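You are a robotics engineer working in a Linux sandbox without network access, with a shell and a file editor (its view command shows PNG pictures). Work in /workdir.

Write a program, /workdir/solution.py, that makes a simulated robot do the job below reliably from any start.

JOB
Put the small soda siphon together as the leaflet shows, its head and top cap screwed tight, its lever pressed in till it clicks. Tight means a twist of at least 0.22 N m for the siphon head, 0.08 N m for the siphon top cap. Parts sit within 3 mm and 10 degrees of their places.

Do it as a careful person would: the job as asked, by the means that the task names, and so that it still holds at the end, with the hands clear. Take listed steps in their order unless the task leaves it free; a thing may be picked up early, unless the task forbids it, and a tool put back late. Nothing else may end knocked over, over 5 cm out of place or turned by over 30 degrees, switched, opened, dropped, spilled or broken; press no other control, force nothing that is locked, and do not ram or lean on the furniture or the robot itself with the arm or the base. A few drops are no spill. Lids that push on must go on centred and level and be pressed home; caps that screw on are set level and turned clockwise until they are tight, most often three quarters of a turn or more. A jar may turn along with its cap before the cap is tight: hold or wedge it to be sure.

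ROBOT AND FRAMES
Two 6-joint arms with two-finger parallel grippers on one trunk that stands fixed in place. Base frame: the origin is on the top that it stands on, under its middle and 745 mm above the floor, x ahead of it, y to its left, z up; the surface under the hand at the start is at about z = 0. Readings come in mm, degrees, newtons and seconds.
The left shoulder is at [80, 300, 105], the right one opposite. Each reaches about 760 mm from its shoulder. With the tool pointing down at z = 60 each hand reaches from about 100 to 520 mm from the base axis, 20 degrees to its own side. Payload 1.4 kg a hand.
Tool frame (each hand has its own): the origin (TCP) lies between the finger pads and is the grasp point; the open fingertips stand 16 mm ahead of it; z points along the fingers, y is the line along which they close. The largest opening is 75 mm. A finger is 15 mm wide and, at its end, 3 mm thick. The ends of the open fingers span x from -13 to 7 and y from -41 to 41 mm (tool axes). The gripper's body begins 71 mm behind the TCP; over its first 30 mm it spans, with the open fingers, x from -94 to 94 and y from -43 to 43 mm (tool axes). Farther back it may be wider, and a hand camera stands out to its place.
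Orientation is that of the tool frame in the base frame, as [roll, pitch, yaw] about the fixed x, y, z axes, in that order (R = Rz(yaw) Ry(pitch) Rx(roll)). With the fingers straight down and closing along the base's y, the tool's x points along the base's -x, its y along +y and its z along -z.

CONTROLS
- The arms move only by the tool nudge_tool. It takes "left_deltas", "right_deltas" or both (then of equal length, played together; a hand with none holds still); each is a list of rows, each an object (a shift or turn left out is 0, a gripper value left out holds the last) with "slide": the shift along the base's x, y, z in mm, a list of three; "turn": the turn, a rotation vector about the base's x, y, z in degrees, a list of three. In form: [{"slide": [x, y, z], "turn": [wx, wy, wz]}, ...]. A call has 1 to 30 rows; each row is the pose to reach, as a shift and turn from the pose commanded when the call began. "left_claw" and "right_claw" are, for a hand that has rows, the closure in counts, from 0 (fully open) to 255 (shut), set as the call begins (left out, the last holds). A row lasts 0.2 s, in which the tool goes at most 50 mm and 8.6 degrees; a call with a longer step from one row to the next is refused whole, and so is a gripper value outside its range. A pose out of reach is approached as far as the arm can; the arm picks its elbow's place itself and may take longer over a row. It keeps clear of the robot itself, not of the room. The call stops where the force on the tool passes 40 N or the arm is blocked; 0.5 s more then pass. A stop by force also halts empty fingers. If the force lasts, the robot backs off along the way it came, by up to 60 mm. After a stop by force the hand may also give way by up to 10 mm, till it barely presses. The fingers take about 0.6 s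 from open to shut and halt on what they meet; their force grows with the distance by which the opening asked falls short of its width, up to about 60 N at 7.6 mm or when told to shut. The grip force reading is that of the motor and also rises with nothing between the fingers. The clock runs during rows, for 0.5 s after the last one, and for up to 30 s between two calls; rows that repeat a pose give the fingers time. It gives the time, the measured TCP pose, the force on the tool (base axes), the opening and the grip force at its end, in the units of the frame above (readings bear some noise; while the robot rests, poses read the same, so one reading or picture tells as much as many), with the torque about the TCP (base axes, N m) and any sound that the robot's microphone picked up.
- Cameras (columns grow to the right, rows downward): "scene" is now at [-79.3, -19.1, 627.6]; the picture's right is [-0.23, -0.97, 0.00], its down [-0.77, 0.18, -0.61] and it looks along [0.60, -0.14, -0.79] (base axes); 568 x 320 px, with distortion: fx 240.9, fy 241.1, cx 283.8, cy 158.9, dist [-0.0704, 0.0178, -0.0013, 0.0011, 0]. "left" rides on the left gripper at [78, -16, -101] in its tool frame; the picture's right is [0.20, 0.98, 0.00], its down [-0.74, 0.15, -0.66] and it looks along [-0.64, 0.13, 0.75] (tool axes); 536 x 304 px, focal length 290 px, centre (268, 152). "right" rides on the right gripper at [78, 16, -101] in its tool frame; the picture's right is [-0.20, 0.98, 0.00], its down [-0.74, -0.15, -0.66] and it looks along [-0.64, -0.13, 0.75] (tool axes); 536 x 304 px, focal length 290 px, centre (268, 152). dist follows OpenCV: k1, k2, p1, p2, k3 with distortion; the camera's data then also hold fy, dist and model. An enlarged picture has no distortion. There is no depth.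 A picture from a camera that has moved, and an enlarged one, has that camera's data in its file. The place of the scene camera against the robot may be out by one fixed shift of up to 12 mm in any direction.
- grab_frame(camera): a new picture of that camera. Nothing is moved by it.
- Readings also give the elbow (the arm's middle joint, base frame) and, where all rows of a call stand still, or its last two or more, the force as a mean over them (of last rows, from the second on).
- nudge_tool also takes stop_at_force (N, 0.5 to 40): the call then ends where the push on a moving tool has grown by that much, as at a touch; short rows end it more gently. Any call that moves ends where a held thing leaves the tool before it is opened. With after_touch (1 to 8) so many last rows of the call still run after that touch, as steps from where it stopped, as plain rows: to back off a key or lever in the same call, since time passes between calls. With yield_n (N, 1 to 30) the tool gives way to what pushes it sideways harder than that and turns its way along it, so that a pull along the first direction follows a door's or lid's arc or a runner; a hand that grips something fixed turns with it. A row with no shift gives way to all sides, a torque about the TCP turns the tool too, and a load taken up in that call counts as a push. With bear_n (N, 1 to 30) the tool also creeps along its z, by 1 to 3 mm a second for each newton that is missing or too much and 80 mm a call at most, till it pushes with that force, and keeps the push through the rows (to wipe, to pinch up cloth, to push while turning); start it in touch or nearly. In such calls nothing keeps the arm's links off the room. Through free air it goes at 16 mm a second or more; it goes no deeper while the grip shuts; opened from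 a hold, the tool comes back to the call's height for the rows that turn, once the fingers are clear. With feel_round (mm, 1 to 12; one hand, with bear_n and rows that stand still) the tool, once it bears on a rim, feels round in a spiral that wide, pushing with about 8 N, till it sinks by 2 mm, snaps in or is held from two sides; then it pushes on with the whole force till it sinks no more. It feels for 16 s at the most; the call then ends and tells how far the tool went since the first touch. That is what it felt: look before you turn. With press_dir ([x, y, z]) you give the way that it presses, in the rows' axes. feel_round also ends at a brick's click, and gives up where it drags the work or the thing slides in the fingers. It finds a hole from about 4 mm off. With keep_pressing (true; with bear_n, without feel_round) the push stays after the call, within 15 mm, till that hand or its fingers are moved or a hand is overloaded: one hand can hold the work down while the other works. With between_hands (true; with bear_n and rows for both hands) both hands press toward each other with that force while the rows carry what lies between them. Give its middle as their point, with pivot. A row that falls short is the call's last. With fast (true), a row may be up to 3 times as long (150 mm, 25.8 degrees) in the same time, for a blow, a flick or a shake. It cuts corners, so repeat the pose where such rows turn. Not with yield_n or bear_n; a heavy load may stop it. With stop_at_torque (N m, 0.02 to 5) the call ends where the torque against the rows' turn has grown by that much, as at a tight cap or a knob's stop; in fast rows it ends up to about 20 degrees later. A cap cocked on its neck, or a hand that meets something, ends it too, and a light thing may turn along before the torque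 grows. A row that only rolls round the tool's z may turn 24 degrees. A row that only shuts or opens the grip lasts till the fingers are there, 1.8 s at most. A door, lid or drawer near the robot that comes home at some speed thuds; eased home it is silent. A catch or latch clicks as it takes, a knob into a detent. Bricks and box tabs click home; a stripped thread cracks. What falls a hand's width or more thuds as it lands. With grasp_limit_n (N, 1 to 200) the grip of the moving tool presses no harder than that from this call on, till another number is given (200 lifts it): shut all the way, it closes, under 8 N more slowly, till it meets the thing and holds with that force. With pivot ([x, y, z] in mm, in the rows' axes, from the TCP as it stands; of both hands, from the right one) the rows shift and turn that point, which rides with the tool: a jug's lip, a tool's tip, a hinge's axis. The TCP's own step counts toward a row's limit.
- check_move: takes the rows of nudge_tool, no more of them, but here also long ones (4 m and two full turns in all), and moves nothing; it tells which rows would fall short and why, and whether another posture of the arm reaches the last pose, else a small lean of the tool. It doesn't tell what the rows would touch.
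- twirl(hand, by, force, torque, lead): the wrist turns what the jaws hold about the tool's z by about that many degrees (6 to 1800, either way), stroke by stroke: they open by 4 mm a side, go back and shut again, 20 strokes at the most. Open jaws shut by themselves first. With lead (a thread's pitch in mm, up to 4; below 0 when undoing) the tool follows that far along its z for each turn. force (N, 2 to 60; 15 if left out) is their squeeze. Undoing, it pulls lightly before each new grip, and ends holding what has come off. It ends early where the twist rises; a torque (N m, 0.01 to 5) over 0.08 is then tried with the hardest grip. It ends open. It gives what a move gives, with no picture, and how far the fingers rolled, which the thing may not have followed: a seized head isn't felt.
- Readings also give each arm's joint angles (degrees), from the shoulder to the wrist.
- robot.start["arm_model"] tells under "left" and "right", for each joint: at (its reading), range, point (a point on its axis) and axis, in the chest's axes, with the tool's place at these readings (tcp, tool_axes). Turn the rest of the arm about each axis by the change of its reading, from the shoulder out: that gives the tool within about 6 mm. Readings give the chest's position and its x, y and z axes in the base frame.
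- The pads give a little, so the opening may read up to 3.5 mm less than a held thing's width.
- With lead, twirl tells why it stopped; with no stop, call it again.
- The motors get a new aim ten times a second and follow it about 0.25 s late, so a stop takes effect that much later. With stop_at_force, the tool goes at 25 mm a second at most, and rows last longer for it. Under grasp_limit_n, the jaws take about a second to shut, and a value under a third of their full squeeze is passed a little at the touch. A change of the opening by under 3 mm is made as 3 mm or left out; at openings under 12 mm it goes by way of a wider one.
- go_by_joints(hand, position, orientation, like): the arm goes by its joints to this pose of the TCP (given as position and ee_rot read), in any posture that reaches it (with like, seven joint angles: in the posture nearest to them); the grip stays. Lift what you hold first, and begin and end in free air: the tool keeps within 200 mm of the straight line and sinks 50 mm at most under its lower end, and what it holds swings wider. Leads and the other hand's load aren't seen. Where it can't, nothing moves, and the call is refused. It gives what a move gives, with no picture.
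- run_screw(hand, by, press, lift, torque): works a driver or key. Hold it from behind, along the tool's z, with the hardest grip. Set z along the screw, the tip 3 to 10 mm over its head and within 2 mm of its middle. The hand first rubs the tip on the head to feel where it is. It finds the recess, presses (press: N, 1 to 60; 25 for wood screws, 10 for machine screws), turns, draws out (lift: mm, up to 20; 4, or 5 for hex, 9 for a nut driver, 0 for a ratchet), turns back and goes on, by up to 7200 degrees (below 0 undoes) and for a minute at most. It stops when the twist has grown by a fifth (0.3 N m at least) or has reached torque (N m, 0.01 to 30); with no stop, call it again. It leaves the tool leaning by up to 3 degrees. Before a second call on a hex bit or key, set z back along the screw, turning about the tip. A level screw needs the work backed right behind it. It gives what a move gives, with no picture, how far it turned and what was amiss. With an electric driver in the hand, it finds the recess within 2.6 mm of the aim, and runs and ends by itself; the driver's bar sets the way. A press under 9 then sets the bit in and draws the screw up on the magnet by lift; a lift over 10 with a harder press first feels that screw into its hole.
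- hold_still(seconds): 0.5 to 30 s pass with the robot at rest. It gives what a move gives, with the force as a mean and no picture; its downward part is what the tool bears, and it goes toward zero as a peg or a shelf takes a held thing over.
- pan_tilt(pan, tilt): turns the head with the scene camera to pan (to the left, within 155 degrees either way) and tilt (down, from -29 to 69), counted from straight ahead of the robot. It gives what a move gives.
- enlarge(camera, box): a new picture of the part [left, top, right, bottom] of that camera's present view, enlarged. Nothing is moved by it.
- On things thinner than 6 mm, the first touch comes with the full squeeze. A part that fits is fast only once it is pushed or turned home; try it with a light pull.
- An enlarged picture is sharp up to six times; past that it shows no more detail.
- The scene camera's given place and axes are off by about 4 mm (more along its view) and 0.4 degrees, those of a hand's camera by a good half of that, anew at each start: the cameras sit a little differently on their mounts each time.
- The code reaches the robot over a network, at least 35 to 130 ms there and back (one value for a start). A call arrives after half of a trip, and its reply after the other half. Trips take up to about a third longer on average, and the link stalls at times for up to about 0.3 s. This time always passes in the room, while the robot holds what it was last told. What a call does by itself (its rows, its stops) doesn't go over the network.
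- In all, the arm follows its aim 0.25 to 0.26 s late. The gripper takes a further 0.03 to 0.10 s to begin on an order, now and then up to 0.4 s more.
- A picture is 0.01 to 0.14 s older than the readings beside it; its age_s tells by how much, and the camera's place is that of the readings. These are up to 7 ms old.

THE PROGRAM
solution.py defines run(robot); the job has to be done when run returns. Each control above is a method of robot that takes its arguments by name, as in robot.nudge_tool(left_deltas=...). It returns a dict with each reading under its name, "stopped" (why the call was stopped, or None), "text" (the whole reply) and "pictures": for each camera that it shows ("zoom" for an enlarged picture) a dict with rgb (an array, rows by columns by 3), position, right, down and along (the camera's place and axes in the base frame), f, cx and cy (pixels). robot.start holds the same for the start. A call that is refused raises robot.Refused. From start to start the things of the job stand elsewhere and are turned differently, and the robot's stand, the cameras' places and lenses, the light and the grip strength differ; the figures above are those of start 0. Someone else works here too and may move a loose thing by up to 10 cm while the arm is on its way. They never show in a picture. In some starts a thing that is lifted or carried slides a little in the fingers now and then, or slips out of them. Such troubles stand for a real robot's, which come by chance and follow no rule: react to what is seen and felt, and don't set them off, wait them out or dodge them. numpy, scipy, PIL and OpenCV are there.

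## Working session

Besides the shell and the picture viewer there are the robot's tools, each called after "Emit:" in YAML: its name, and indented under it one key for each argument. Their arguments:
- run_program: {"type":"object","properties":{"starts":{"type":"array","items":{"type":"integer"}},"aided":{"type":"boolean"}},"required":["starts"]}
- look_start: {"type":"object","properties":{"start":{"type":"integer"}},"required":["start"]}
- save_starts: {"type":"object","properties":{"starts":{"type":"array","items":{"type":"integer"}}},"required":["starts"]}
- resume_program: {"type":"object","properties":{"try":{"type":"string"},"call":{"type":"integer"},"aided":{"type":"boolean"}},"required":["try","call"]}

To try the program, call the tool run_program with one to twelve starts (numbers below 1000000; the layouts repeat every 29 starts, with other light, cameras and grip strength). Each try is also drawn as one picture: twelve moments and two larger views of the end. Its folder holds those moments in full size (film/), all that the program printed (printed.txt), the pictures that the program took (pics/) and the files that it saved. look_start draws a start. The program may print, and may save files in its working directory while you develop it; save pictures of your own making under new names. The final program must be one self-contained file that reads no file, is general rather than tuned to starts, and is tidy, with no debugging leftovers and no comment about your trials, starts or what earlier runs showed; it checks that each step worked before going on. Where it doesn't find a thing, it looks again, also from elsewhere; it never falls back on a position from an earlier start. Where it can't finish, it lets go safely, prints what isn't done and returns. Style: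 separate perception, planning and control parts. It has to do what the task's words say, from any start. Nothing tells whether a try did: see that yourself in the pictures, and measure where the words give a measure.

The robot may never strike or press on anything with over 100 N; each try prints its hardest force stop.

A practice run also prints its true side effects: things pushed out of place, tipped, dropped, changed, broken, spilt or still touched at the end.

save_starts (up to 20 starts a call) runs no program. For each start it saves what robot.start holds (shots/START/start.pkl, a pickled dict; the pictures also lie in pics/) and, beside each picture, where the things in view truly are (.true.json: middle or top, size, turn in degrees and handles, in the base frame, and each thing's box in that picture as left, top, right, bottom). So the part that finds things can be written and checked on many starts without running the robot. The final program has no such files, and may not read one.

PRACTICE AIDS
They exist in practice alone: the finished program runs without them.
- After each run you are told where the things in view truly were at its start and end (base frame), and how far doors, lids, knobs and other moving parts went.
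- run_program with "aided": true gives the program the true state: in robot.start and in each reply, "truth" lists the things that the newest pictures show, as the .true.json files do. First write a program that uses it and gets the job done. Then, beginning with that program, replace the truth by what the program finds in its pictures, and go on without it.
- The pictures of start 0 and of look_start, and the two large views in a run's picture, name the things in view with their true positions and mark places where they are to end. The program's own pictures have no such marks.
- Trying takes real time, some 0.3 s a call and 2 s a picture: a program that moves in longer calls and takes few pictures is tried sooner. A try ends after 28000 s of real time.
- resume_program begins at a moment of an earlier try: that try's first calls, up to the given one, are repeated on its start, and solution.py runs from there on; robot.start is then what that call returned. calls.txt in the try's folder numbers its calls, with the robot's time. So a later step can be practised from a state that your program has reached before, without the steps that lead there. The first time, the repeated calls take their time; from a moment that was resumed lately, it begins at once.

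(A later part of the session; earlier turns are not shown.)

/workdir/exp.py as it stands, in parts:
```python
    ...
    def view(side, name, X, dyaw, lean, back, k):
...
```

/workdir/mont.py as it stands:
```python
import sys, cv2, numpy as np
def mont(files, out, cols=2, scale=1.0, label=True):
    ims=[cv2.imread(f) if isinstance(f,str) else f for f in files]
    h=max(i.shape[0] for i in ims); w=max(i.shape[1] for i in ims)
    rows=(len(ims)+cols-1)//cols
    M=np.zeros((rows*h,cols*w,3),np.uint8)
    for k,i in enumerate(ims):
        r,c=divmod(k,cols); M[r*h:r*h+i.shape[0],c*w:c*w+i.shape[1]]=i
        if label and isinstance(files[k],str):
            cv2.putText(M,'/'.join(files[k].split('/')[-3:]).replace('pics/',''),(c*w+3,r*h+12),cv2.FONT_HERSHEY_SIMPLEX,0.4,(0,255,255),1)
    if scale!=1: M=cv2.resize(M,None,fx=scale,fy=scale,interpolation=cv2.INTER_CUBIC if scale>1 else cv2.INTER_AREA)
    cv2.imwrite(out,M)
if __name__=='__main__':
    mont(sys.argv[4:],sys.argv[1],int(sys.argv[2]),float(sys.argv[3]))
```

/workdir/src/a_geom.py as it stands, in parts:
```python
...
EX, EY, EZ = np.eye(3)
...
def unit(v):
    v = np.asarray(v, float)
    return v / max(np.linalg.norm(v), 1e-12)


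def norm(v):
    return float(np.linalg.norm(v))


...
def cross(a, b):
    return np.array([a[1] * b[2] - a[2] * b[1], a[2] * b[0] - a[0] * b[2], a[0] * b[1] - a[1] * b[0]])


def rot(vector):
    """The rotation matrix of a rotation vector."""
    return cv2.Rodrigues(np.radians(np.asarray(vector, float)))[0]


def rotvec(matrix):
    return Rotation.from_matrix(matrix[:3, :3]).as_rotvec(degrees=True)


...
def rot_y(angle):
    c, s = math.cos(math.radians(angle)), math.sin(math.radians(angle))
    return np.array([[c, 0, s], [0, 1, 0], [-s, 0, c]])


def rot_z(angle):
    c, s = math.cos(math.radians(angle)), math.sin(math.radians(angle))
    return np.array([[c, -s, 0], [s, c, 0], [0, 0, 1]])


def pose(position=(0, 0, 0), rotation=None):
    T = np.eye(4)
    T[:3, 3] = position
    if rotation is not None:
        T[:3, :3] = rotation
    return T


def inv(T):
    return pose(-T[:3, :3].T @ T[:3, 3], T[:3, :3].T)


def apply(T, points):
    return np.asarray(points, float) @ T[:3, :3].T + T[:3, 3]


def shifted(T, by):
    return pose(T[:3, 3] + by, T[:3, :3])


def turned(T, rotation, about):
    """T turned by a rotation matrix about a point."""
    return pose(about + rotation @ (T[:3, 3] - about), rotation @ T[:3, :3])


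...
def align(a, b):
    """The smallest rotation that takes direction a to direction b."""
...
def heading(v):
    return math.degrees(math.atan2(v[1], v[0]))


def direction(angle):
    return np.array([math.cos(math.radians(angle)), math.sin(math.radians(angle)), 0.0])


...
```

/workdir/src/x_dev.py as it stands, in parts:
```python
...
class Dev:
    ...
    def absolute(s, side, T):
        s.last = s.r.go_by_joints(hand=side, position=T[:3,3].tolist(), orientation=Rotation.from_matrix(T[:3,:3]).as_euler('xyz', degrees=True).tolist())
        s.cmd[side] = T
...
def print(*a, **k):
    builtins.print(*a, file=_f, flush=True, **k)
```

```bash
cd /workdir; grep -v joint runs/005*/out.txt | cut -c1-150; python3 mont.py tmp/a.png 3 1 $(ls runs/005*/pics/*zoom.png | head -9); python3 mont.py tmp/b.png 3 1 $(ls runs/005*/pics/*zoom.png | tail -7)
```

```text
spring t 2.9 pos [ 435.5 -228.6   60.5] dp [0.07 0.88 2.61] dr [ 0.25 -0.26 -0.32] dq [ 0.06 -0.24 -0.18  0.13 -0.2   0.3 ] F [-0.5, -0.7, 0.3] [0.02,
spring t 5.5 pos [ 418.9 -233.2   53.1] dp [-0.15 -0.64  2.12] dr [ 0.02 -0.1  -0.24] dq [-0.04 -0.32 -0.19  0.41 -0.    0.1 ] F [0.0, 0.3, 2.1] [-0.0
head t 9.2 pos [ 391.  -141.7   86.2] dp [-1.35 -0.01  1.36] dr [ 0.38 -0.23  0.25] dq [-0.02 -0.61  0.59 -0.36 -0.36 -0.24] F [0.4, 0.3, 0.8] [0.03, 
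head t 12.2 pos [ 385.4 -152.6   82.6] dp [-0.48 -0.41  0.13] dr [-0.28  0.28 -0.18] dq [ 0.12  0.14 -0.28  0.42  0.27  0.21] F [1.4, 0.3, 0.3] [-0.03
head t 15.7 pos [ 394.5 -142.6   88. ] dp [-1.5 -0.6  3. ] dr [ 0.32  0.01 -0.18] dq [-0.05 -0.45 -0.06  0.41 -0.3   0.14] F [1.2, -0.6, 0.8] [0.05, 0
head t 22.3 pos [ 394.4 -141.2   86.1] dp [-1.6  0.8  1.1] dr [ 0.   -0.    0.12] dq [ 0.14 -0.31  0.16  0.14 -0.    0.02] F [0.9, 0.5, 0.3] [-0.02, 0
plunger t 27.4 pos [347.8 -67.6  76.8] dp [ 1.61 -0.01  1.17] dr [ 0.12 -0.29 -0.32] dq [-0.18 -0.04 -0.15 -0.01  0.1   0.1 ] F [0.8, -0.5, 1.3] [-0.0
lever t 30.9 pos [ 202.6 -147.7   69.2] dp [-0.23  2.57  2.34] dr [ 0.   -0.14 -0.16] dq [ 0.55  0.14 -0.73  0.49  0.1   0.7 ] F [0.5, 1.1, 1.5] [-0.0
lever t 34.7 pos [ 203.1 -145.7   69.2] dp [0.55 0.34 2.34] dr [ 0.16 -0.12 -0.03] dq [-0.14 -0.1  -0.41  0.35  0.01 -0.05] F [1.7, 0.3, 1.2] [0.0, 0.
STOP stopped in row 12 (right hand): the arm was blocked (forearm on something outside); the commanded pose is now the measured one
lever t 38.7 pos [ 190.2 -163.4   68.9] dp [-0.3  -0.2  -2.47] dr [-1.86  5.98 -8.02] dq [-1.35  6.09 -3.43  2.84  0.4   7.3 ] F [3.0, 0.5, 2.9] [-0.2
cap t 42.2 pos [214.  -26.4  69. ] dp [-3.86 -0.73 -2.83] dr [-3.93  4.19 -8.39] dq [-0.08  4.38 -4.7   5.92  0.9   8.4 ] F [0.5, 0.7, 2.1] [-0.01, 0.
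bottle t 47.0 pos [321.6  41.  227.4] dp [ 1.48 -1.66 -7.78] dr [-3.1   6.   -7.87] dq [ -0.8    8.58 -13.3   10.92   0.7    7.6 ] F [2.2, 1.5, 2.5] [
bottle t 49.4 pos [313.   31.2 217.5] dp [-0.17 -2.31 -7.15] dr [-1.61  8.19 -6.16] dq [-0.6   4.16 -6.26  8.4   0.9   7.7 ] F [0.8, 2.2, 0.8] [-0.05,
tube t 54.9 pos [471.9 -31.9 225.4] dp [-4.75 -5.21 -6.18] dr [-0.02  7.58 -7.92] dq [ -0.56   8.75 -16.14  13.89   1.1    8.3 ] F [7.9, 5.7, 6.8] [-0
seal t 58.3 pos [257.1 217.6  58.3] dp [0.51 0.58 2.41] dr [-0.12 -0.28  0.19] dq [ 0.19 -0.45 -0.19  0.33 -0.   -0.  ] F [0.2, 0.3, 1.1] [0.01, 0.03,
seal t 60.5 pos [244.4 222.   68.4] dp [ 4.42 -2.03  8.91] dr [3.98 9.94 0.19] dq [  0.09  13.1  -10.54   8.04   0.1   -0.1 ] F [1.5, -0.4, 1.4] [0.01
```

View /workdir/tmp/a.png

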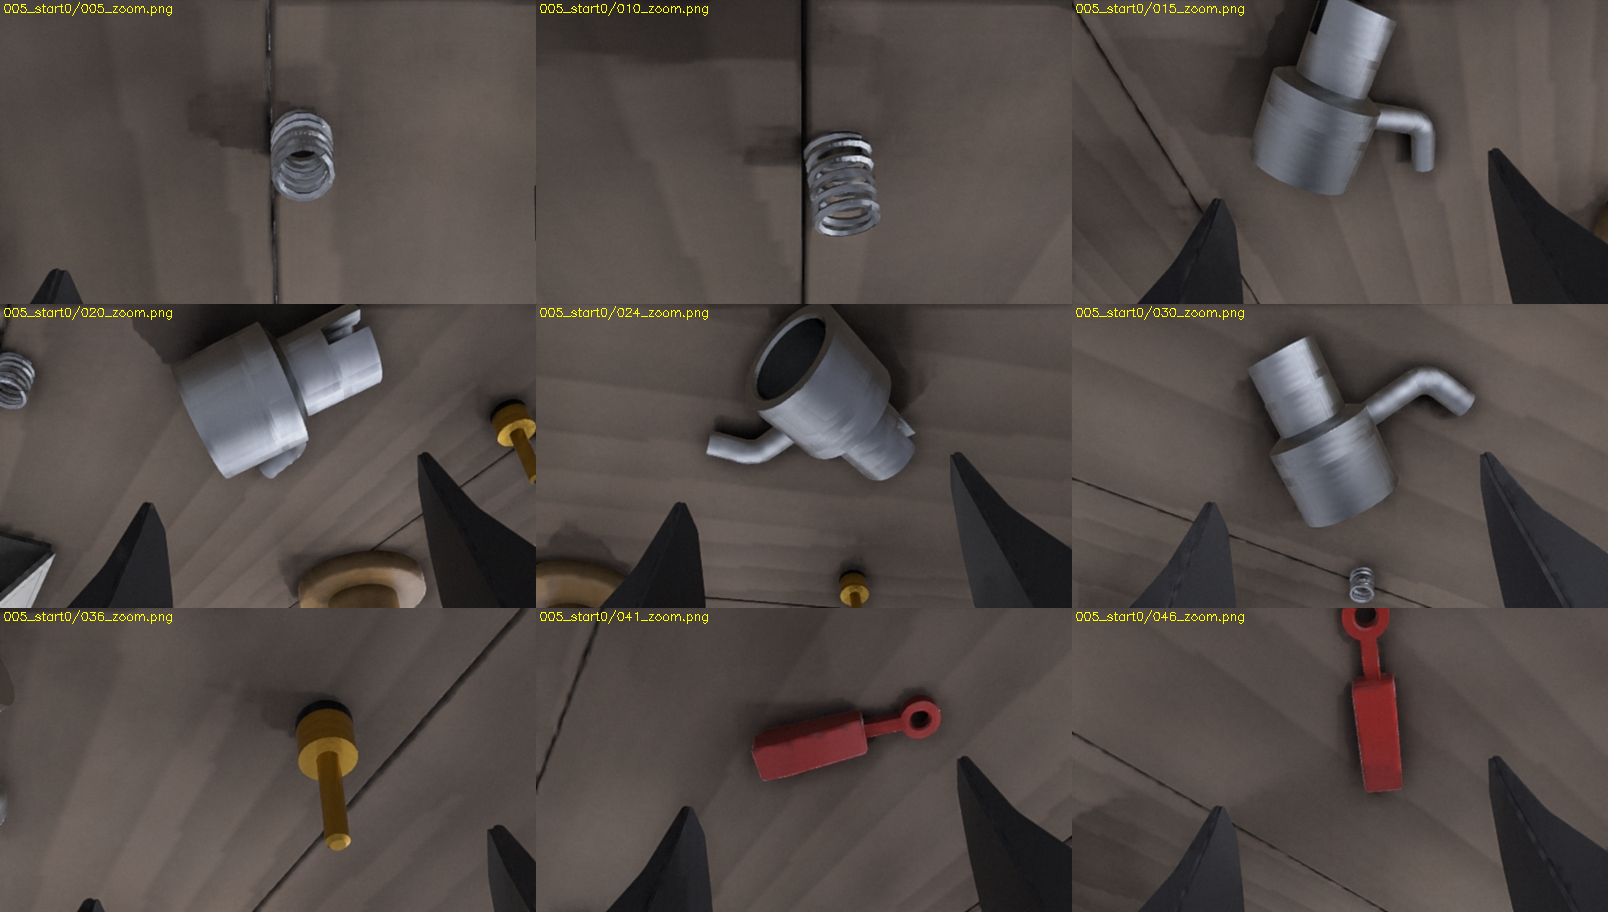

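View /workdir/tmp/b.png

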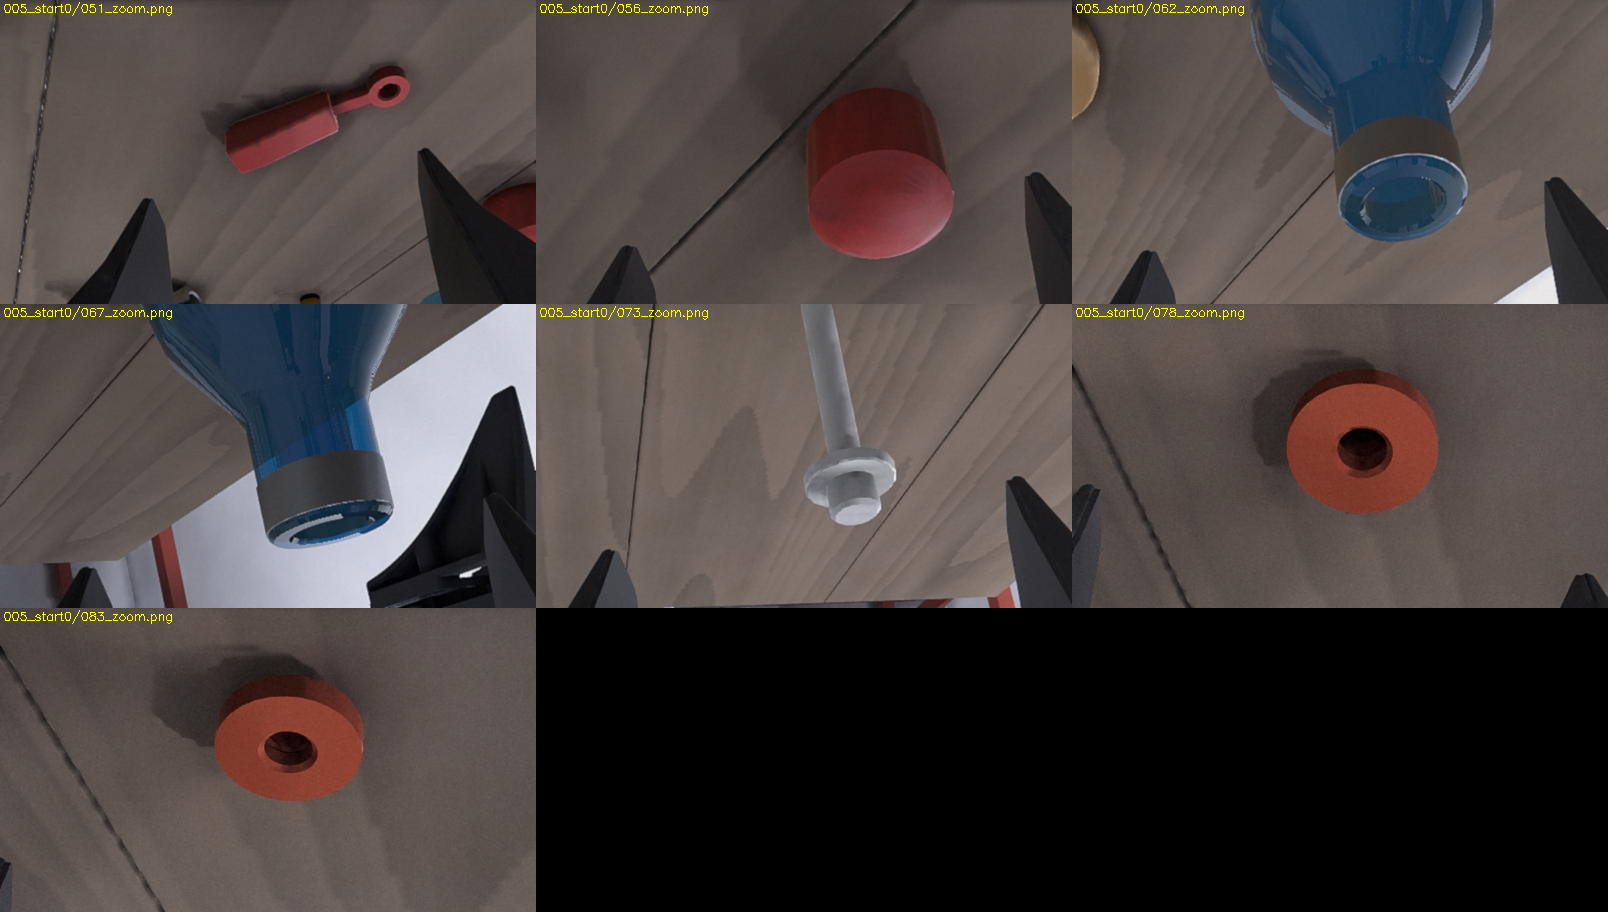

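```bash
cd /workdir; cat > src/b_shapes.py <<'EOF'


# =====================================================================================
# Shapes: solids that know their inside and the edges that they show to an eye
# =====================================================================================

def _spaced(length, step):
    n = max(2, int(length / step))
    return (np.arange(n) + 0.5) / n


def _segment(a, b, step, weight=1.0):
    t = _spaced(norm(b - a), step)
    return a + t[:, None] * (b - a), np.tile(unit(b - a), (len(t), 1)), np.full(len(t), weight)


def _ring(r, z, step, weight=1.0):
    a = 2 * np.pi * _spaced(2 * np.pi * r, step)
    c, s = np.cos(a), np.sin(a)
    return np.c_[r * c, r * s, np.full(len(a), z)], np.c_[-s, c, 0 * a], np.full(len(a), weight)


def _limbs(r0, z0, r1, z1, eye, step, weight=1.0):
    """The two outlines of a cone's piece that stands on the z axis."""
    slope = (r1 - r0) / (z1 - z0)
    cosine = (r0 + slope * (eye[2] - z0)) / max(math.hypot(eye[0], eye[1]), 1e-6)
    if abs(cosine) >= 1:
        return []
    sides = [direction(heading(eye) + sign * math.degrees(math.acos(cosine))) for sign in (-1, 1)]
    return [_segment(r0 * d + z0 * EZ, r1 * d + z1 * EZ, step, weight) for d in sides]


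class Lathe:
    """A solid of revolution. Its profile is a list of (radius, height, weight of the ring's edge there)."""

    CELL = 0.1

    def __init__(self, profile, frame=None, outline=1.0):
        self.profile = np.array(profile, float)
        self.frame = np.eye(4) if frame is None else frame
        self.outline = outline
        self.low = self.profile[:, 1].min() - 1
        cells = (self.profile[:, :2] - (0, self.low)) / self.CELL
        self.raster = np.zeros((int(cells[:, 1].max()) + 10, int(cells[:, 0].max()) + 10), np.uint8)
        cv2.fillPoly(self.raster, [np.round(cells * 16).astype(np.int32)], 1, shift=4)
        self.raster = cv2.erode(self.raster, np.ones((3, 3), np.uint8))

    def inside(self, points):
        p = apply(inv(self.frame), points)
        col = np.minimum((np.hypot(p[..., 0], p[..., 1]) / self.CELL + 0.5).astype(int), self.raster.shape[1] - 1)
        row = np.clip(((p[..., 2] - self.low) / self.CELL + 0.5).astype(int), 0, self.raster.shape[0] - 1)
        return self.raster[row, col] > 0

    def edges(self, eye, step):
        eye = apply(inv(self.frame), eye)
        found = [_ring(r, z, step, w) for r, z, w in self.profile if w > 0]
        for (r0, z0, _), (r1, z1, _) in zip(self.profile[:-1], self.profile[1:]):
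            if z1 - z0 > 0.9 and self.outline:
                found += _limbs(r0, z0, r1, z1, eye, step, self.outline)
        return [(apply(self.frame, p), t @ self.frame[:3, :3].T, w) for p, t, w in found]


def rod(a, b, radius, end=0.0):
    a, b = np.array(a, float), np.array(b, float)
    length = norm(b - a)
    return Lathe([(0, 0, 0), (radius, 0, 0), (radius, length, end), (0, length, 0)], pose(a, align(EZ, b - a)))


class Block:
    """A convex solid between two end faces with the same number of corners."""

    def __init__(self, first, second, weight=1.0):
        self.first, self.second, self.weight = np.array(first, float), np.array(second, float), weight
        middle = np.vstack([self.first, self.second]).mean(0)
        n = len(self.first)
        faces = [self.first, self.second]
        faces += [np.array([self.first[i], self.first[(i + 1) % n], self.second[(i + 1) % n], self.second[i]]) for i in range(n)]
        self.planes = []
        for face in faces:
            normal = unit(cross(face[2] - face[0], face[-1] - face[1]))
            normal *= np.sign(normal @ (face.mean(0) - middle))
            self.planes.append(np.append(normal, -normal @ face.mean(0)))
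        self.planes = np.array(self.planes)

    def inside(self, points, skin=0.15):
        return (points @ self.planes[:, :3].T + self.planes[:, 3]).max(-1) < -skin

    def edges(self, eye, step):
        if not self.weight:
            return []
        pairs = list(zip(self.first, self.second))
        for face in (self.first, self.second):
            pairs += list(zip(face, np.roll(face, 1, 0)))
        return [_segment(a, b, step, self.weight) for a, b in pairs]


def box(x0, x1, y0, y1, z0, z1, weight=1.0):
    return Block(*[[(x, y0, z0), (x, y1, z0), (x, y1, z1), (x, y0, z1)] for x in (x0, x1)], weight)


class Shape:
    """Solids joined together, less a cut, with further straight edges."""

    RAY = np.cumsum(np.r_[0.5, 0.3 * 1.055 ** np.arange(56)])

    def __init__(self, solids, middle, cut=None, lines=(), round_=True):
        self.solids, self.middle, self.cut, self.round = solids, np.array(middle, float), cut, round_
        self.lines = np.array(lines, float)

    def inside(self, points):
        hit = np.any([s.inside(points) for s in self.solids], 0)
        return hit & ~self.cut.inside(points, -0.1) if self.cut else hit

    def hides(self, points, eye):
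        ray = eye - points
        ray /= np.linalg.norm(ray, axis=1)[:, None]
        return self.inside(points[:, None] + self.RAY[None, :, None] * ray[:, None]).any(1)

    def edges(self, eye, step):
        """Points, tangents and weights of the edges that the eye sees."""
        found = [e for s in self.solids for e in s.edges(eye, step)] + [_segment(a, b, step) for a, b in self.lines]
        points, tangents, weights = (np.concatenate(c) for c in zip(*found))
        keep = ~self.hides(points, eye)
        if self.cut:
            keep &= ~self.cut.inside(points)
        return points[keep], tangents[keep], weights[keep]
EOF
cat > src/d_vision.py <<'EOF'


# =====================================================================================
# Perception: fitting shapes to the edges in pictures
# =====================================================================================

class View:
    """A picture with its camera. The camera's frame has x to the right, y down and z along the view."""

    def __init__(self, picture, frame=None):
        self.rgb = np.ascontiguousarray(picture['rgb'])
        self.frame = self.given_frame(picture) if frame is None else frame
        self.f = np.array([picture['f'], picture.get('fy', picture['f'])], float)
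        self.centre = np.array([picture['cx'], picture['cy']], float) - 0.5
        self.dist = np.array(picture['dist'], float) if picture.get('dist') is not None else None
        self.size = np.array(self.rgb.shape[1::-1])
        self.covers = []
        self._tone = {}

    @staticmethod
    def given_frame(picture):
        u, _, vt = np.linalg.svd(np.array([picture['right'], picture['down'], picture['along']], float).T)
        return pose(picture['position'], u @ vt)

    @property
    def eye(self):
        return self.frame[:3, 3]

    def project(self, points):
        p = (np.asarray(points, float) - self.eye) @ self.frame[:3, :3]
        xy = p[..., :2] / np.maximum(p[..., 2:], 1.0)
        if self.dist is not None:
            k1, k2, p1, p2, k3 = self.dist
            x, y = xy[..., 0], xy[..., 1]
            r2 = np.minimum(x * x + y * y, 4.0)
            scale = 1 + r2 * (k1 + r2 * (k2 + r2 * k3))
            xy = np.stack([x * scale + 2 * p1 * x * y + p2 * (r2 + 2 * x * x),
                           y * scale + p1 * (r2 + 2 * y * y) + 2 * p2 * x * y], -1)
        return xy * self.f + self.centre

    def ray(self, pixel):
        xy = (np.asarray(pixel, float) - self.centre) / self.f
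        if self.dist is not None:
            xy = cv2.undistortPoints(xy.reshape(1, 1, 2), np.eye(3), self.dist).ravel()
        return unit(self.frame[:3, :3] @ np.append(xy, 1.0))

    def on_level(self, pixel, height):
        d = self.ray(pixel)
        return self.eye + d * (height - self.eye[2]) / min(d[2], -1e-3)

    def depth(self, point):
        return float((point - self.eye) @ self.frame[:3, 2])

    def scale(self, point):
        """Pixels to the millimetre."""
        return self.f[0] / max(self.depth(point), 20.0)

    def holds(self, pixels, border=3):
        return np.all((pixels >= border) & (pixels <= self.size - 1 - border), -1)

    def tone(self, blur):
        """Brightness and two colour differences, all relative, so that the exposure matters little."""
        if blur not in self._tone:
            log = np.log(cv2.GaussianBlur(self.rgb.astype(np.float32), (0, 0), blur) + 25.0)
            r, g, b = log[..., 0], log[..., 1], log[..., 2]
            self._tone[blur] = np.dstack([0.3 * r + 0.5 * g + 0.2 * b, 1.1 * (r - g), 1.3 * (0.5 * (r + g) - b)])
        return self._tone[blur]


class Edges:
    """The edges of a shape that one view should show."""

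    def __init__(self, view, shape, T, spacing=5.0, covers=()):
        step = max(spacing / view.scale(apply(T, shape.middle)), 0.25)
        points, tangents, weights = shape.edges(apply(inv(T), view.eye), step)
        world = apply(T, points)
        keep = view.holds(view.project(world)) & ((world - view.eye) @ view.frame[:3, 2] > 5)
        for cover, where in list(covers) + view.covers:
            back = inv(where)
            if keep.any():
                keep[keep] = ~cover.hides(apply(back, world[keep]), apply(back, view.eye))
        self.view, self.points, self.tangents, self.weights = view, points[keep], tangents[keep], weights[keep]

    def __len__(self):
        return len(self.points)

    def pixels(self, T):
        """Where the edge points lie in the picture, and the normals there."""
        at = self.view.project(apply(T, self.points))
        along = self.view.project(apply(T, self.points + 0.05 * self.tangents)) - at
        along /= np.maximum(np.linalg.norm(along, axis=1)[:, None], 1e-9)
        return at, np.c_[-along[:, 1], along[:, 0]]

    def search(self, T, reach):
        """Along each normal: the offset of the likeliest edge in the picture, and how clear that edge is."""
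        at, normals = self.pixels(T)
        steps = np.arange(-math.ceil(reach) - 1.0, math.ceil(reach) + 1.01, 0.5)
        tone = self.view.tone(0.8 if reach < 5 else 1.2)
        profile = 0
        for slide in (-2.0, 0.0, 2.0):
            grid = (at + slide * np.c_[normals[:, 1], -normals[:, 0]])[:, None] + steps[None, :, None] * normals[:, None]
            profile = profile + cv2.remap(tone, grid.astype(np.float32), None, cv2.INTER_LINEAR, borderMode=cv2.BORDER_REPLICATE) / 3
        slope = np.linalg.norm(profile[:, 2:] - profile[:, :-2], axis=2)
        peak = (slope[:, 1:-1] >= slope[:, :-2]) & (slope[:, 1:-1] > slope[:, 2:])
        clear = slope[:, 1:-1] ** 2 / (slope[:, 1:-1] ** 2 + 0.035 ** 2)
        best = np.argmax(peak * np.sqrt(slope[:, 1:-1]) * clear * np.exp(-(steps[2:-2] / reach) ** 2), 1)
        i = np.arange(len(at))
        a, b, c = slope[i, best], slope[i, best + 1], slope[i, best + 2]
        offset = steps[2:-2][best] + 0.25 * np.clip((a - c) / np.minimum(a - 2 * b + c, -1e-9), -1, 1)
        return at + offset[:, None] * normals, normals, clear[i, best] * peak[i, best]


class Fit:
    """A fitted pose, with the share of its edges that were found and its covariance (shift, turn)."""

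    def __init__(self, T, score=0.0, count=0, covariance=None):
        self.T, self.score, self.count = T, score, count
        self.covariance = np.eye(6) * 1e4 if covariance is None else covariance

    @property
    def position(self):
        return self.T[:3, 3]

    @property
    def axis(self):
        return self.T[:3, 2]


def stiffness(shift=10.0, lean=5.0, spin=10.0, axis=EZ, rise=None):
    """The weight of a guess at a pose, from its spread across and along an axis."""
    along = np.outer(axis, axis)
    across = np.eye(3) - along
    K = np.zeros((6, 6))
    K[:3, :3] = across / shift ** 2 + along / (shift if rise is None else rise) ** 2
    K[3:, 3:] = across / lean ** 2 + along / spin ** 2
    return K


def refine(views, shape, start, guess=None, K=None, reaches=(8, 5, 3, 2, 1.5), covers=()):
    """Move a shape till its edges lie on those of the pictures. The guess, with its weight K, steadies it."""
    T = start.copy()
    guess = start if guess is None else guess
    K = stiffness() if K is None else K
    H = K
    for reach in reaches:
        edges = [e for e in (Edges(v, shape, T, covers=covers) for v in views) if len(e) > 3]
        if not edges:
            return Fit(T)
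        for _ in range(2):
            marks = [e.search(T, reach) for e in edges]
            for _ in range(3):
                middle = apply(T, shape.middle)
                H = K.copy()
                g = K @ np.r_[apply(guess, shape.middle) - middle, rotvec(guess[:3, :3] @ T[:3, :3].T)]
                for e, (target, normals, clear) in zip(edges, marks):
                    world = apply(T, e.points)
                    at = e.view.project(world)
                    miss = ((target - at) * normals).sum(1)
                    push = np.stack([((e.view.project(world + 0.01 * d) - at) * normals).sum(1) * 100 for d in np.eye(3)], 1)
                    J = np.c_[push, np.radians(np.cross(world - middle, push))]
                    spread = 0.3 * reach
                    w = e.weights * clear / (1 + (miss / spread) ** 2) ** 2 / (spread + 0.5) ** 2
                    H += (J.T * w) @ J
                    g += J.T @ (w * miss)
                step = np.linalg.solve(H, g)
                T = shifted(turned(T, rot(step[3:]), middle), step[:3])
    score, count = judge(views, shape, T, covers)
    return Fit(T, score, count, np.linalg.inv(H))


def judge(views, shape, T, covers=()):
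    """The share of a shape's edges that the pictures show in their places, and the number looked for."""
    found = total = 0.0
    for e in (Edges(v, shape, T, covers=covers) for v in views):
        if len(e):
            target, normals, clear = e.search(T, 3.0)
            miss = ((target - e.pixels(T)[0]) * normals).sum(1)
            found += float((e.weights * clear * np.exp(-(miss / 1.3) ** 2)).sum())
            total += float(e.weights.sum())
    return found / max(total, 8.0), total


def direction_maps(view, shrink):
    """For eight directions: how much like an edge across that direction each pixel of the shrunk picture is."""
    key = ('directions', shrink)
    if key not in view._tone:
        tone = cv2.resize(view.tone(0.8 if shrink < 2 else 1.2), None, fx=1 / shrink, fy=1 / shrink, interpolation=cv2.INTER_AREA)
        gx, gy = (cv2.Sobel(tone, cv2.CV_32F, *d, scale=1 / 8) for d in ((1, 0), (0, 1)))
        xx, yy, xy = (gx * gx).sum(2), (gy * gy).sum(2), (gx * gy).sum(2)
        maps = []
        for a in np.arange(8) * np.pi / 8:
            across = (xx - yy) * math.cos(2 * a) + 2 * xy * math.sin(2 * a)
            likeness = np.maximum(across / (xx + yy + 0.035 ** 2), 0) ** 1.5
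            maps.append(cv2.GaussianBlur(cv2.dilate(likeness.astype(np.float32), np.ones((2, 2), np.uint8)), (0, 0), 0.8))
        view._tone[key] = maps
    return view._tone[key]


def slide_search(view, shape, T, reach, shrink=2, covers=(), keep=2):
    """Slide a shape's edges over the picture by up to reach millimetres; gives the best (score, pose) pairs."""
    edges = Edges(view, shape, T, spacing=3.0 * shrink, covers=covers)
    if len(edges) < 8:
        return []
    middle = apply(T, shape.middle)
    n = min(int(reach * view.scale(middle) / shrink) + 1, 150)
    maps = [cv2.copyMakeBorder(m, n + 1, n + 1, n + 1, n + 1, cv2.BORDER_CONSTANT, value=0.15) for m in direction_maps(view, shrink)]
    at, normals = edges.pixels(T)
    bins = np.round(np.arctan2(normals[:, 1], normals[:, 0]) * 8 / np.pi).astype(int) % 8
    total = np.zeros((2 * n + 1, 2 * n + 1), np.float32)
    for (x, y), b, w in zip(np.round((at + 0.5) / shrink).astype(int), bins, edges.weights):
        total += np.float32(w) * maps[b][y + 1:y + 2 * n + 2, x + 1:x + 2 * n + 2]
    total /= edges.weights.sum()
    found = []
    for _ in range(keep):
        y, x = np.unravel_index(np.argmax(total), total.shape)
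        ray = view.ray(view.project(middle) + shrink * np.array([x - n, y - n]))
        found.append((float(total[y, x]), shifted(T, view.eye + ray * norm(middle - view.eye) - middle)))
        total[max(y - 3, 0):y + 4, max(x - 3, 0):x + 4] = 0
    return found


def locate(views, shape, guesses, reach, K, covers=(), tries=4, shrink=2):
    """Find a shape near any of the guessed poses. The first view is searched, and all of them fit it."""
    starts = [(score, T, guess) for guess in guesses for score, T in slide_search(views[0], shape, guess, reach, shrink, covers)]
    starts.sort(key=lambda s: -s[0])
    fits = [refine(views, shape, T, guess, K, covers=covers) for _, T, guess in starts[:tries]]
    return max(fits, key=lambda f: f.score, default=Fit(guesses[0]))
EOF
cat > dev.py <<'EOF'
import pickle, glob, sys
for _f in ('a_geom','b_shapes','c_parts','d_vision'):
    try: exec(open(f'/workdir/src/{_f}.py').read())
    except FileNotFoundError: pass
from mont import mont
from scipy.optimize import least_squares
np.set_printoptions(precision=2,suppress=True,linewidth=200)
def load(n): return pickle.load(open(glob.glob(f'/workdir/runs/{n:03d}_*/log.pkl')[0],'rb'))
def draw(view, items, k=2, crop=None, text=None):
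    im=cv2.resize(view.rgb[...,::-1],None,fx=k,fy=k,interpolation=cv2.INTER_CUBIC)
    allp=[]
    for it in items:
        shape,T=it[:2]
        e=Edges(view,shape,T,spacing=4,covers=it[2] if len(it)>2 else ())
        if not len(e): continue
        at,_=e.pixels(T); allp.append(at)
        for p in at: cv2.circle(im,tuple(int(v) for v in np.round(((p+.5)*k-.5)*16)),12,(0,255,0),-1,cv2.LINE_AA,4)
    if crop and allp:
        P=np.vstack(allp); c=(P.min(0)+P.max(0))/2*k
        im=cv2.getRectSubPix(im,(crop[0],crop[1]),(float(round(c[0]))+.5,float(round(c[1]))+.5))
    if text: cv2.putText(im,text,(3,14),cv2.FONT_HERSHEY_SIMPLEX,0.45,(0,255,255),1)
    return im
def shape_fit(make, params, free, obs, reaches=(6,4,3,2,1.5,1.5), verbose=True):
    """obs: list of [views, T, covers]; optimise the shape's parameters and all poses"""
    params=dict(params)
    for reach in reaches:
        sh=make(**params); data=[]
        for o in obs:
            cov=o[2] if len(o)>2 else ()
            o[1]=refine(o[0],sh,o[1],K=stiffness(30,10,10),reaches=(reach,),covers=cov).T
        # numeric derivative: nearest raw edge point correspondences via same sampling
        Js=[];rs=[];ws=[]
        for i,o in enumerate(obs):
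            cov=o[2] if len(o)>2 else ()
            for v in o[0]:
                e=Edges(v,sh,o[1],spacing=3,covers=cov)
                if len(e)<4: continue
                tg,n,cl=e.search(o[1],reach); T=o[1]
                at=v.project(apply(T,e.points)); miss=((tg-at)*n).sum(1)
                J=np.zeros((len(e),len(free)+6*len(obs)))
                eye=apply(inv(T),v.eye); step=max(3/v.scale(apply(T,sh.middle)),.25)
                from scipy.spatial import cKDTree
                def raw(s):
                    f=[x for so in s.solids for x in so.edges(eye,step)]+[_segment(a,b,step) for a,b in s.lines]
                    return np.concatenate([x[0] for x in f])
                P0=raw(sh); idx=cKDTree(P0).query(e.points)[1]
                for k,name in enumerate(free):
                    for eps in (1e-3,-1e-3):
                        P1=raw(make(**{**params,name:params[name]+eps}))
                        if len(P1)==len(P0):
                            J[:,k]=((v.project(apply(T,P1[idx]))-at)*n).sum(1)/eps; break
                world=apply(T,e.points); mid=apply(T,sh.middle)
                push=np.stack([((v.project(world+.01*d)-at)*n).sum(1)*100 for d in np.eye(3)],1)
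                J[:,len(free)+6*i:len(free)+6*i+6]=np.c_[push,np.radians(np.cross(world-mid,push))]
                Js.append(J);rs.append(miss);ws.append(e.weights*cl/(1+(miss/(.4*reach))**2)**2)
        J=np.vstack(Js);r=np.concatenate(rs);w=np.concatenate(ws)
        H=(J.T*w)@J+np.eye(J.shape[1])*0.05; d=np.linalg.solve(H,J.T@(w*r))
        for k,name in enumerate(free): params[name]+=d[k]
        for i,o in enumerate(obs):
            s=d[len(free)+6*i:len(free)+6*i+6]; o[1]=shifted(turned(o[1],rot(s[3:]),apply(o[1],sh.middle)),s[:3])
    sd=np.sqrt(np.diag(np.linalg.inv(H)))*.5
    if verbose: print(' '.join(f'{n}={params[n]:.2f}({sd[k]:.2f})' for k,n in enumerate(free)), 'rms %.2f'%np.sqrt((w*r*r).sum()/w.sum()))
    return params
EOF
cat > m1.py <<'EOF'
exec(open('dev.py').read())
L=load(5)
def V(tag): return [View(l['pic']) for l in L if l['tag'].startswith(tag+':')]
def seal(ro=14,h=11,hf=6,rp=9,ri=4.3,rc=5.0,dc=0.8): return Shape([Lathe([(ri,0,0),(rp,0,1),(rp,hf,0),(ro,hf,1),(ro,h,1),(rc,h,1),(ri,h-dc,1)])],(0,0,8))
def cap(r=17,h=26,d=2): return Shape([Lathe([(0,0,0),(r,0,1),(r,h,1),(0,h+d,0)])],(0,0,14))
def plunger(r=7,h0=3,r0=6.7,h1=13,rs=2.7,h=38,c=1): return Shape([Lathe([(0,0,0),(r0,0,1),(r0,h0,0),(r,h0,1),(r,h1,1),(rs,h1,.5),(rs,h-c,.5),(rs-c,h,.5),(0,h,0)])],(0,0,19))
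def tube(r=4,hf=165,tf=3,rf=11,rk=6,h=176,c=1): return Shape([Lathe([(0,0,0),(r,0,1),(r,hf,0),(rf,hf,1),(rf,hf+tf,1),(rk,hf+tf,.5),(rk,h-c,.5),(rk-c,h,.5),(0,h,0)])],(0,0,168))
ims=[]
import inspect
for name,mk,X,free in (('seal',seal,(259,216,0),['hf','ri','rc','dc']),('cap',cap,(224,-15,0),['h']),('plunger',plunger,(358,-58,0),['h0','r0','h1','rs','c']),('tube',tube,(496,-14,12),['r','hf','tf','rk','c'])):
    P={k:v.default for k,v in inspect.signature(mk).parameters.items()}
    obs=[]
    for v in V(name):
        t=time.time();f=locate([v],mk(),[pose(X)],25,stiffness()); obs.append([[v],f.T]); print(name,'%.2f'%f.score,f.count,'%.2fs'%(time.time()-t))
    P=shape_fit(mk,P,free,obs)
    for (v,),T in obs:
        print('  pos err',apply(T,mk().middle)-X-mk().middle,'axis',np.degrees(T[:2,2]), judge([v],mk(**P),T)); ims.append(draw(v,[(mk(**P),T)],2.5,(500,480)))
mont(ims,'tmp/a.png',3)
EOF
python3 m1.py
```

```text
seal 0.74 209.0 0.07s
seal 0.73 214.0 0.06s
hf=6.08(0.03) ri=4.52(0.01) rc=5.04(0.03) dc=0.92(0.03) rms 0.22
  pos err [-3.17  4.78  0.19] axis [ 1.93 -1.39] (0.8084209305440975, 211.0)
  pos err [-2.84  4.64 -3.56] axis [ 1.95 -0.84] (0.762084007594434, 213.0)
cap 0.62 165.0 0.05s
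h=23.18(0.09) rms 0.23
  pos err [-6.14 17.83  4.54] axis [-0.96 -3.37] (0.8005206033807929, 167.0)
plunger 0.75 144.0 0.05s
h0=2.94(0.10) r0=6.84(0.06) h1=12.23(0.08) rs=2.55(0.02) c=0.85(0.06) rms 0.25
  pos err [-1.38 15.27  5.4 ] axis [-2.68 -3.58] (0.8540719907858801, 144.0)
tube 0.71 200.0 0.06s
r=4.10(0.02) hf=164.73(0.07) tf=3.17(0.05) rk=6.14(0.03) c=1.00(0.05) rms 0.19
  pos err [ 2.8  11.5   6.29] axis [-0.41 -1.71] (0.7369379067835143, 198.5)
```

View /workdir/tmp/a.png

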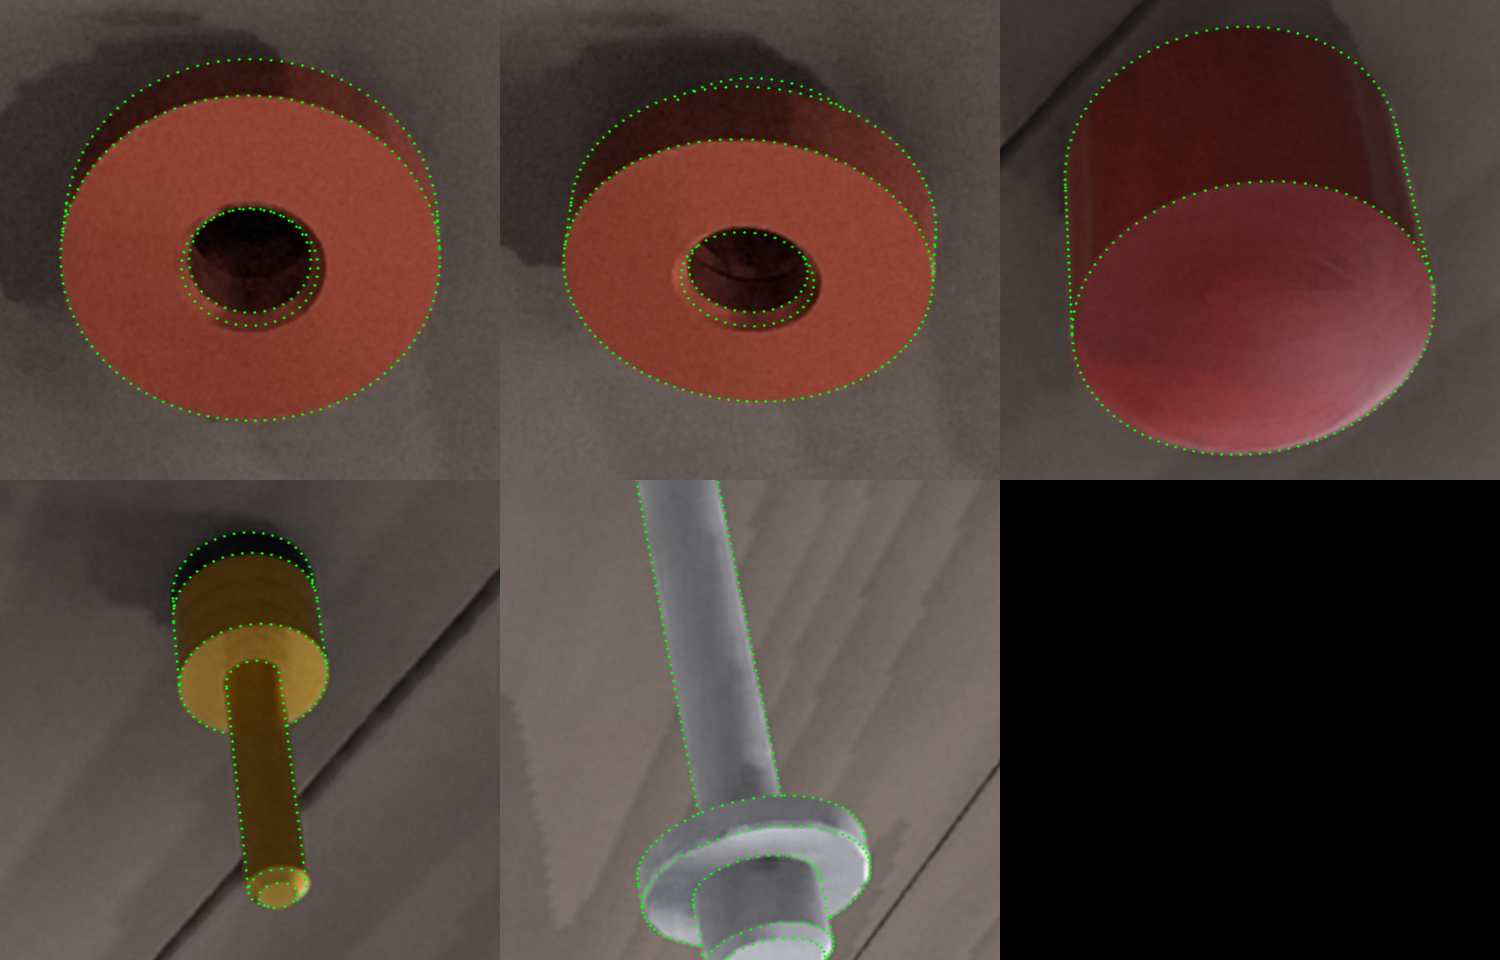

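```bash
cd /workdir; cat > m2.py <<'EOF'
exec(open('dev.py').read())
import inspect
L=load(5)
def V(tag): return [View(l['pic']) for l in L if l['tag'].startswith(tag+':')]
def head(R=20,hs=33,ri=16,rt=12.5,h=59,rb=8,sw=3,sz=45,x0=14,z0=30,x1=45,z1=40,x2=56,z2=29,rs=3.8):
    body=Lathe([(0,25,0),(ri,25,0),(ri,0,1),(R,0,1),(R,hs,1),(rt,hs,.7),(rt,h,1),(rb,h,1),(rb,28,0),(0,28,0)])
    xo=-math.sqrt(rt**2-sw**2); xi=-math.sqrt(rb**2-sw**2)
    lines=[[(xo,s*sw,sz),(xo,s*sw,h)] for s in (-1,1)]+[[(xo,s*sw,h),(xi,s*sw,h)] for s in (-1,1)]+[[(xo,-sw,sz),(xo,sw,sz)]]
    return Shape([body,rod((x0,0,z0),(x1,0,z1),rs),rod((x1,0,z1),(x2,0,z2),rs,1)],(5,0,30),box(-20,-4,-sw,sw,sz,70),lines)
ims=[]
P={k:v.default for k,v in inspect.signature(head).parameters.items()}
obs=[]
G=[]
for yaw in range(110,170,6):
    for roll in (-25,-15,15,25,180-25,180-15,180+15,180+25):
        R=rot_z(yaw)@rot_y(104)@rot_z(90+roll)
        G.append(pose(np.array([396,-142,13])-R@(19.5,0,29.5),R))
for v in V('head'):
    f=locate([v],head(),G,25,stiffness(15,8,15),tries=6); obs.append([[v],f.T]); print('%.2f'%f.score,f.count,f.T[:3,2],f.T[:3,0])
P=shape_fit(head,P,['hs','ri','rt','h','sw','sz','z0','x1','z1','x2','z2','rs'],obs,reaches=(10,8,6,4,3,2,1.5))
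for (v,),T in obs:
    print(apply(T,(19.5,0,29.5)),T[:3,2],T[:3,0],judge([v],head(**P),T)); ims.append(draw(v,[(head(**P),T)],2.2,(600,480)))
mont(ims,'tmp/a.png',2)
EOF
python3 m2.py
```

```text
0.49 262.4 [-0.74  0.61 -0.28] [ 0.67  0.69 -0.28]
0.63 166.0 [-0.76  0.61 -0.24] [-0.48 -0.77 -0.42]
0.53 271.0 [-0.75  0.61 -0.25] [ 0.65  0.63 -0.42]
0.43 232.7 [-0.76  0.58 -0.3 ] [ 0.65  0.66 -0.37]
hs=32.73(0.05) ri=15.48(0.05) rt=12.98(0.03) h=58.82(0.07) sw=2.59(0.17) sz=46.02(0.09) z0=30.06(0.13) x1=42.14(0.36) z1=37.52(0.14) x2=53.53(0.29) z2=28.05(0.23) rs=2.64(0.05) rms 0.27
[ 398.57 -129.56   14.32] [-0.74  0.61 -0.28] [ 0.67  0.7  -0.24] (0.5549952522791194, 260.09999999999997)
[ 383.65 -155.01    5.88] [-0.75  0.61 -0.27] [-0.5  -0.78 -0.37] (0.54777050085619, 159.0)
[ 394.19 -132.13    8.48] [-0.76  0.61 -0.22] [ 0.65  0.68 -0.35] (0.5204080191606981, 262.0)
[ 401.46 -132.11   13.63] [-0.75  0.61 -0.25] [ 0.67  0.68 -0.3 ] (0.5179186518861819, 233.39999999999998)
```

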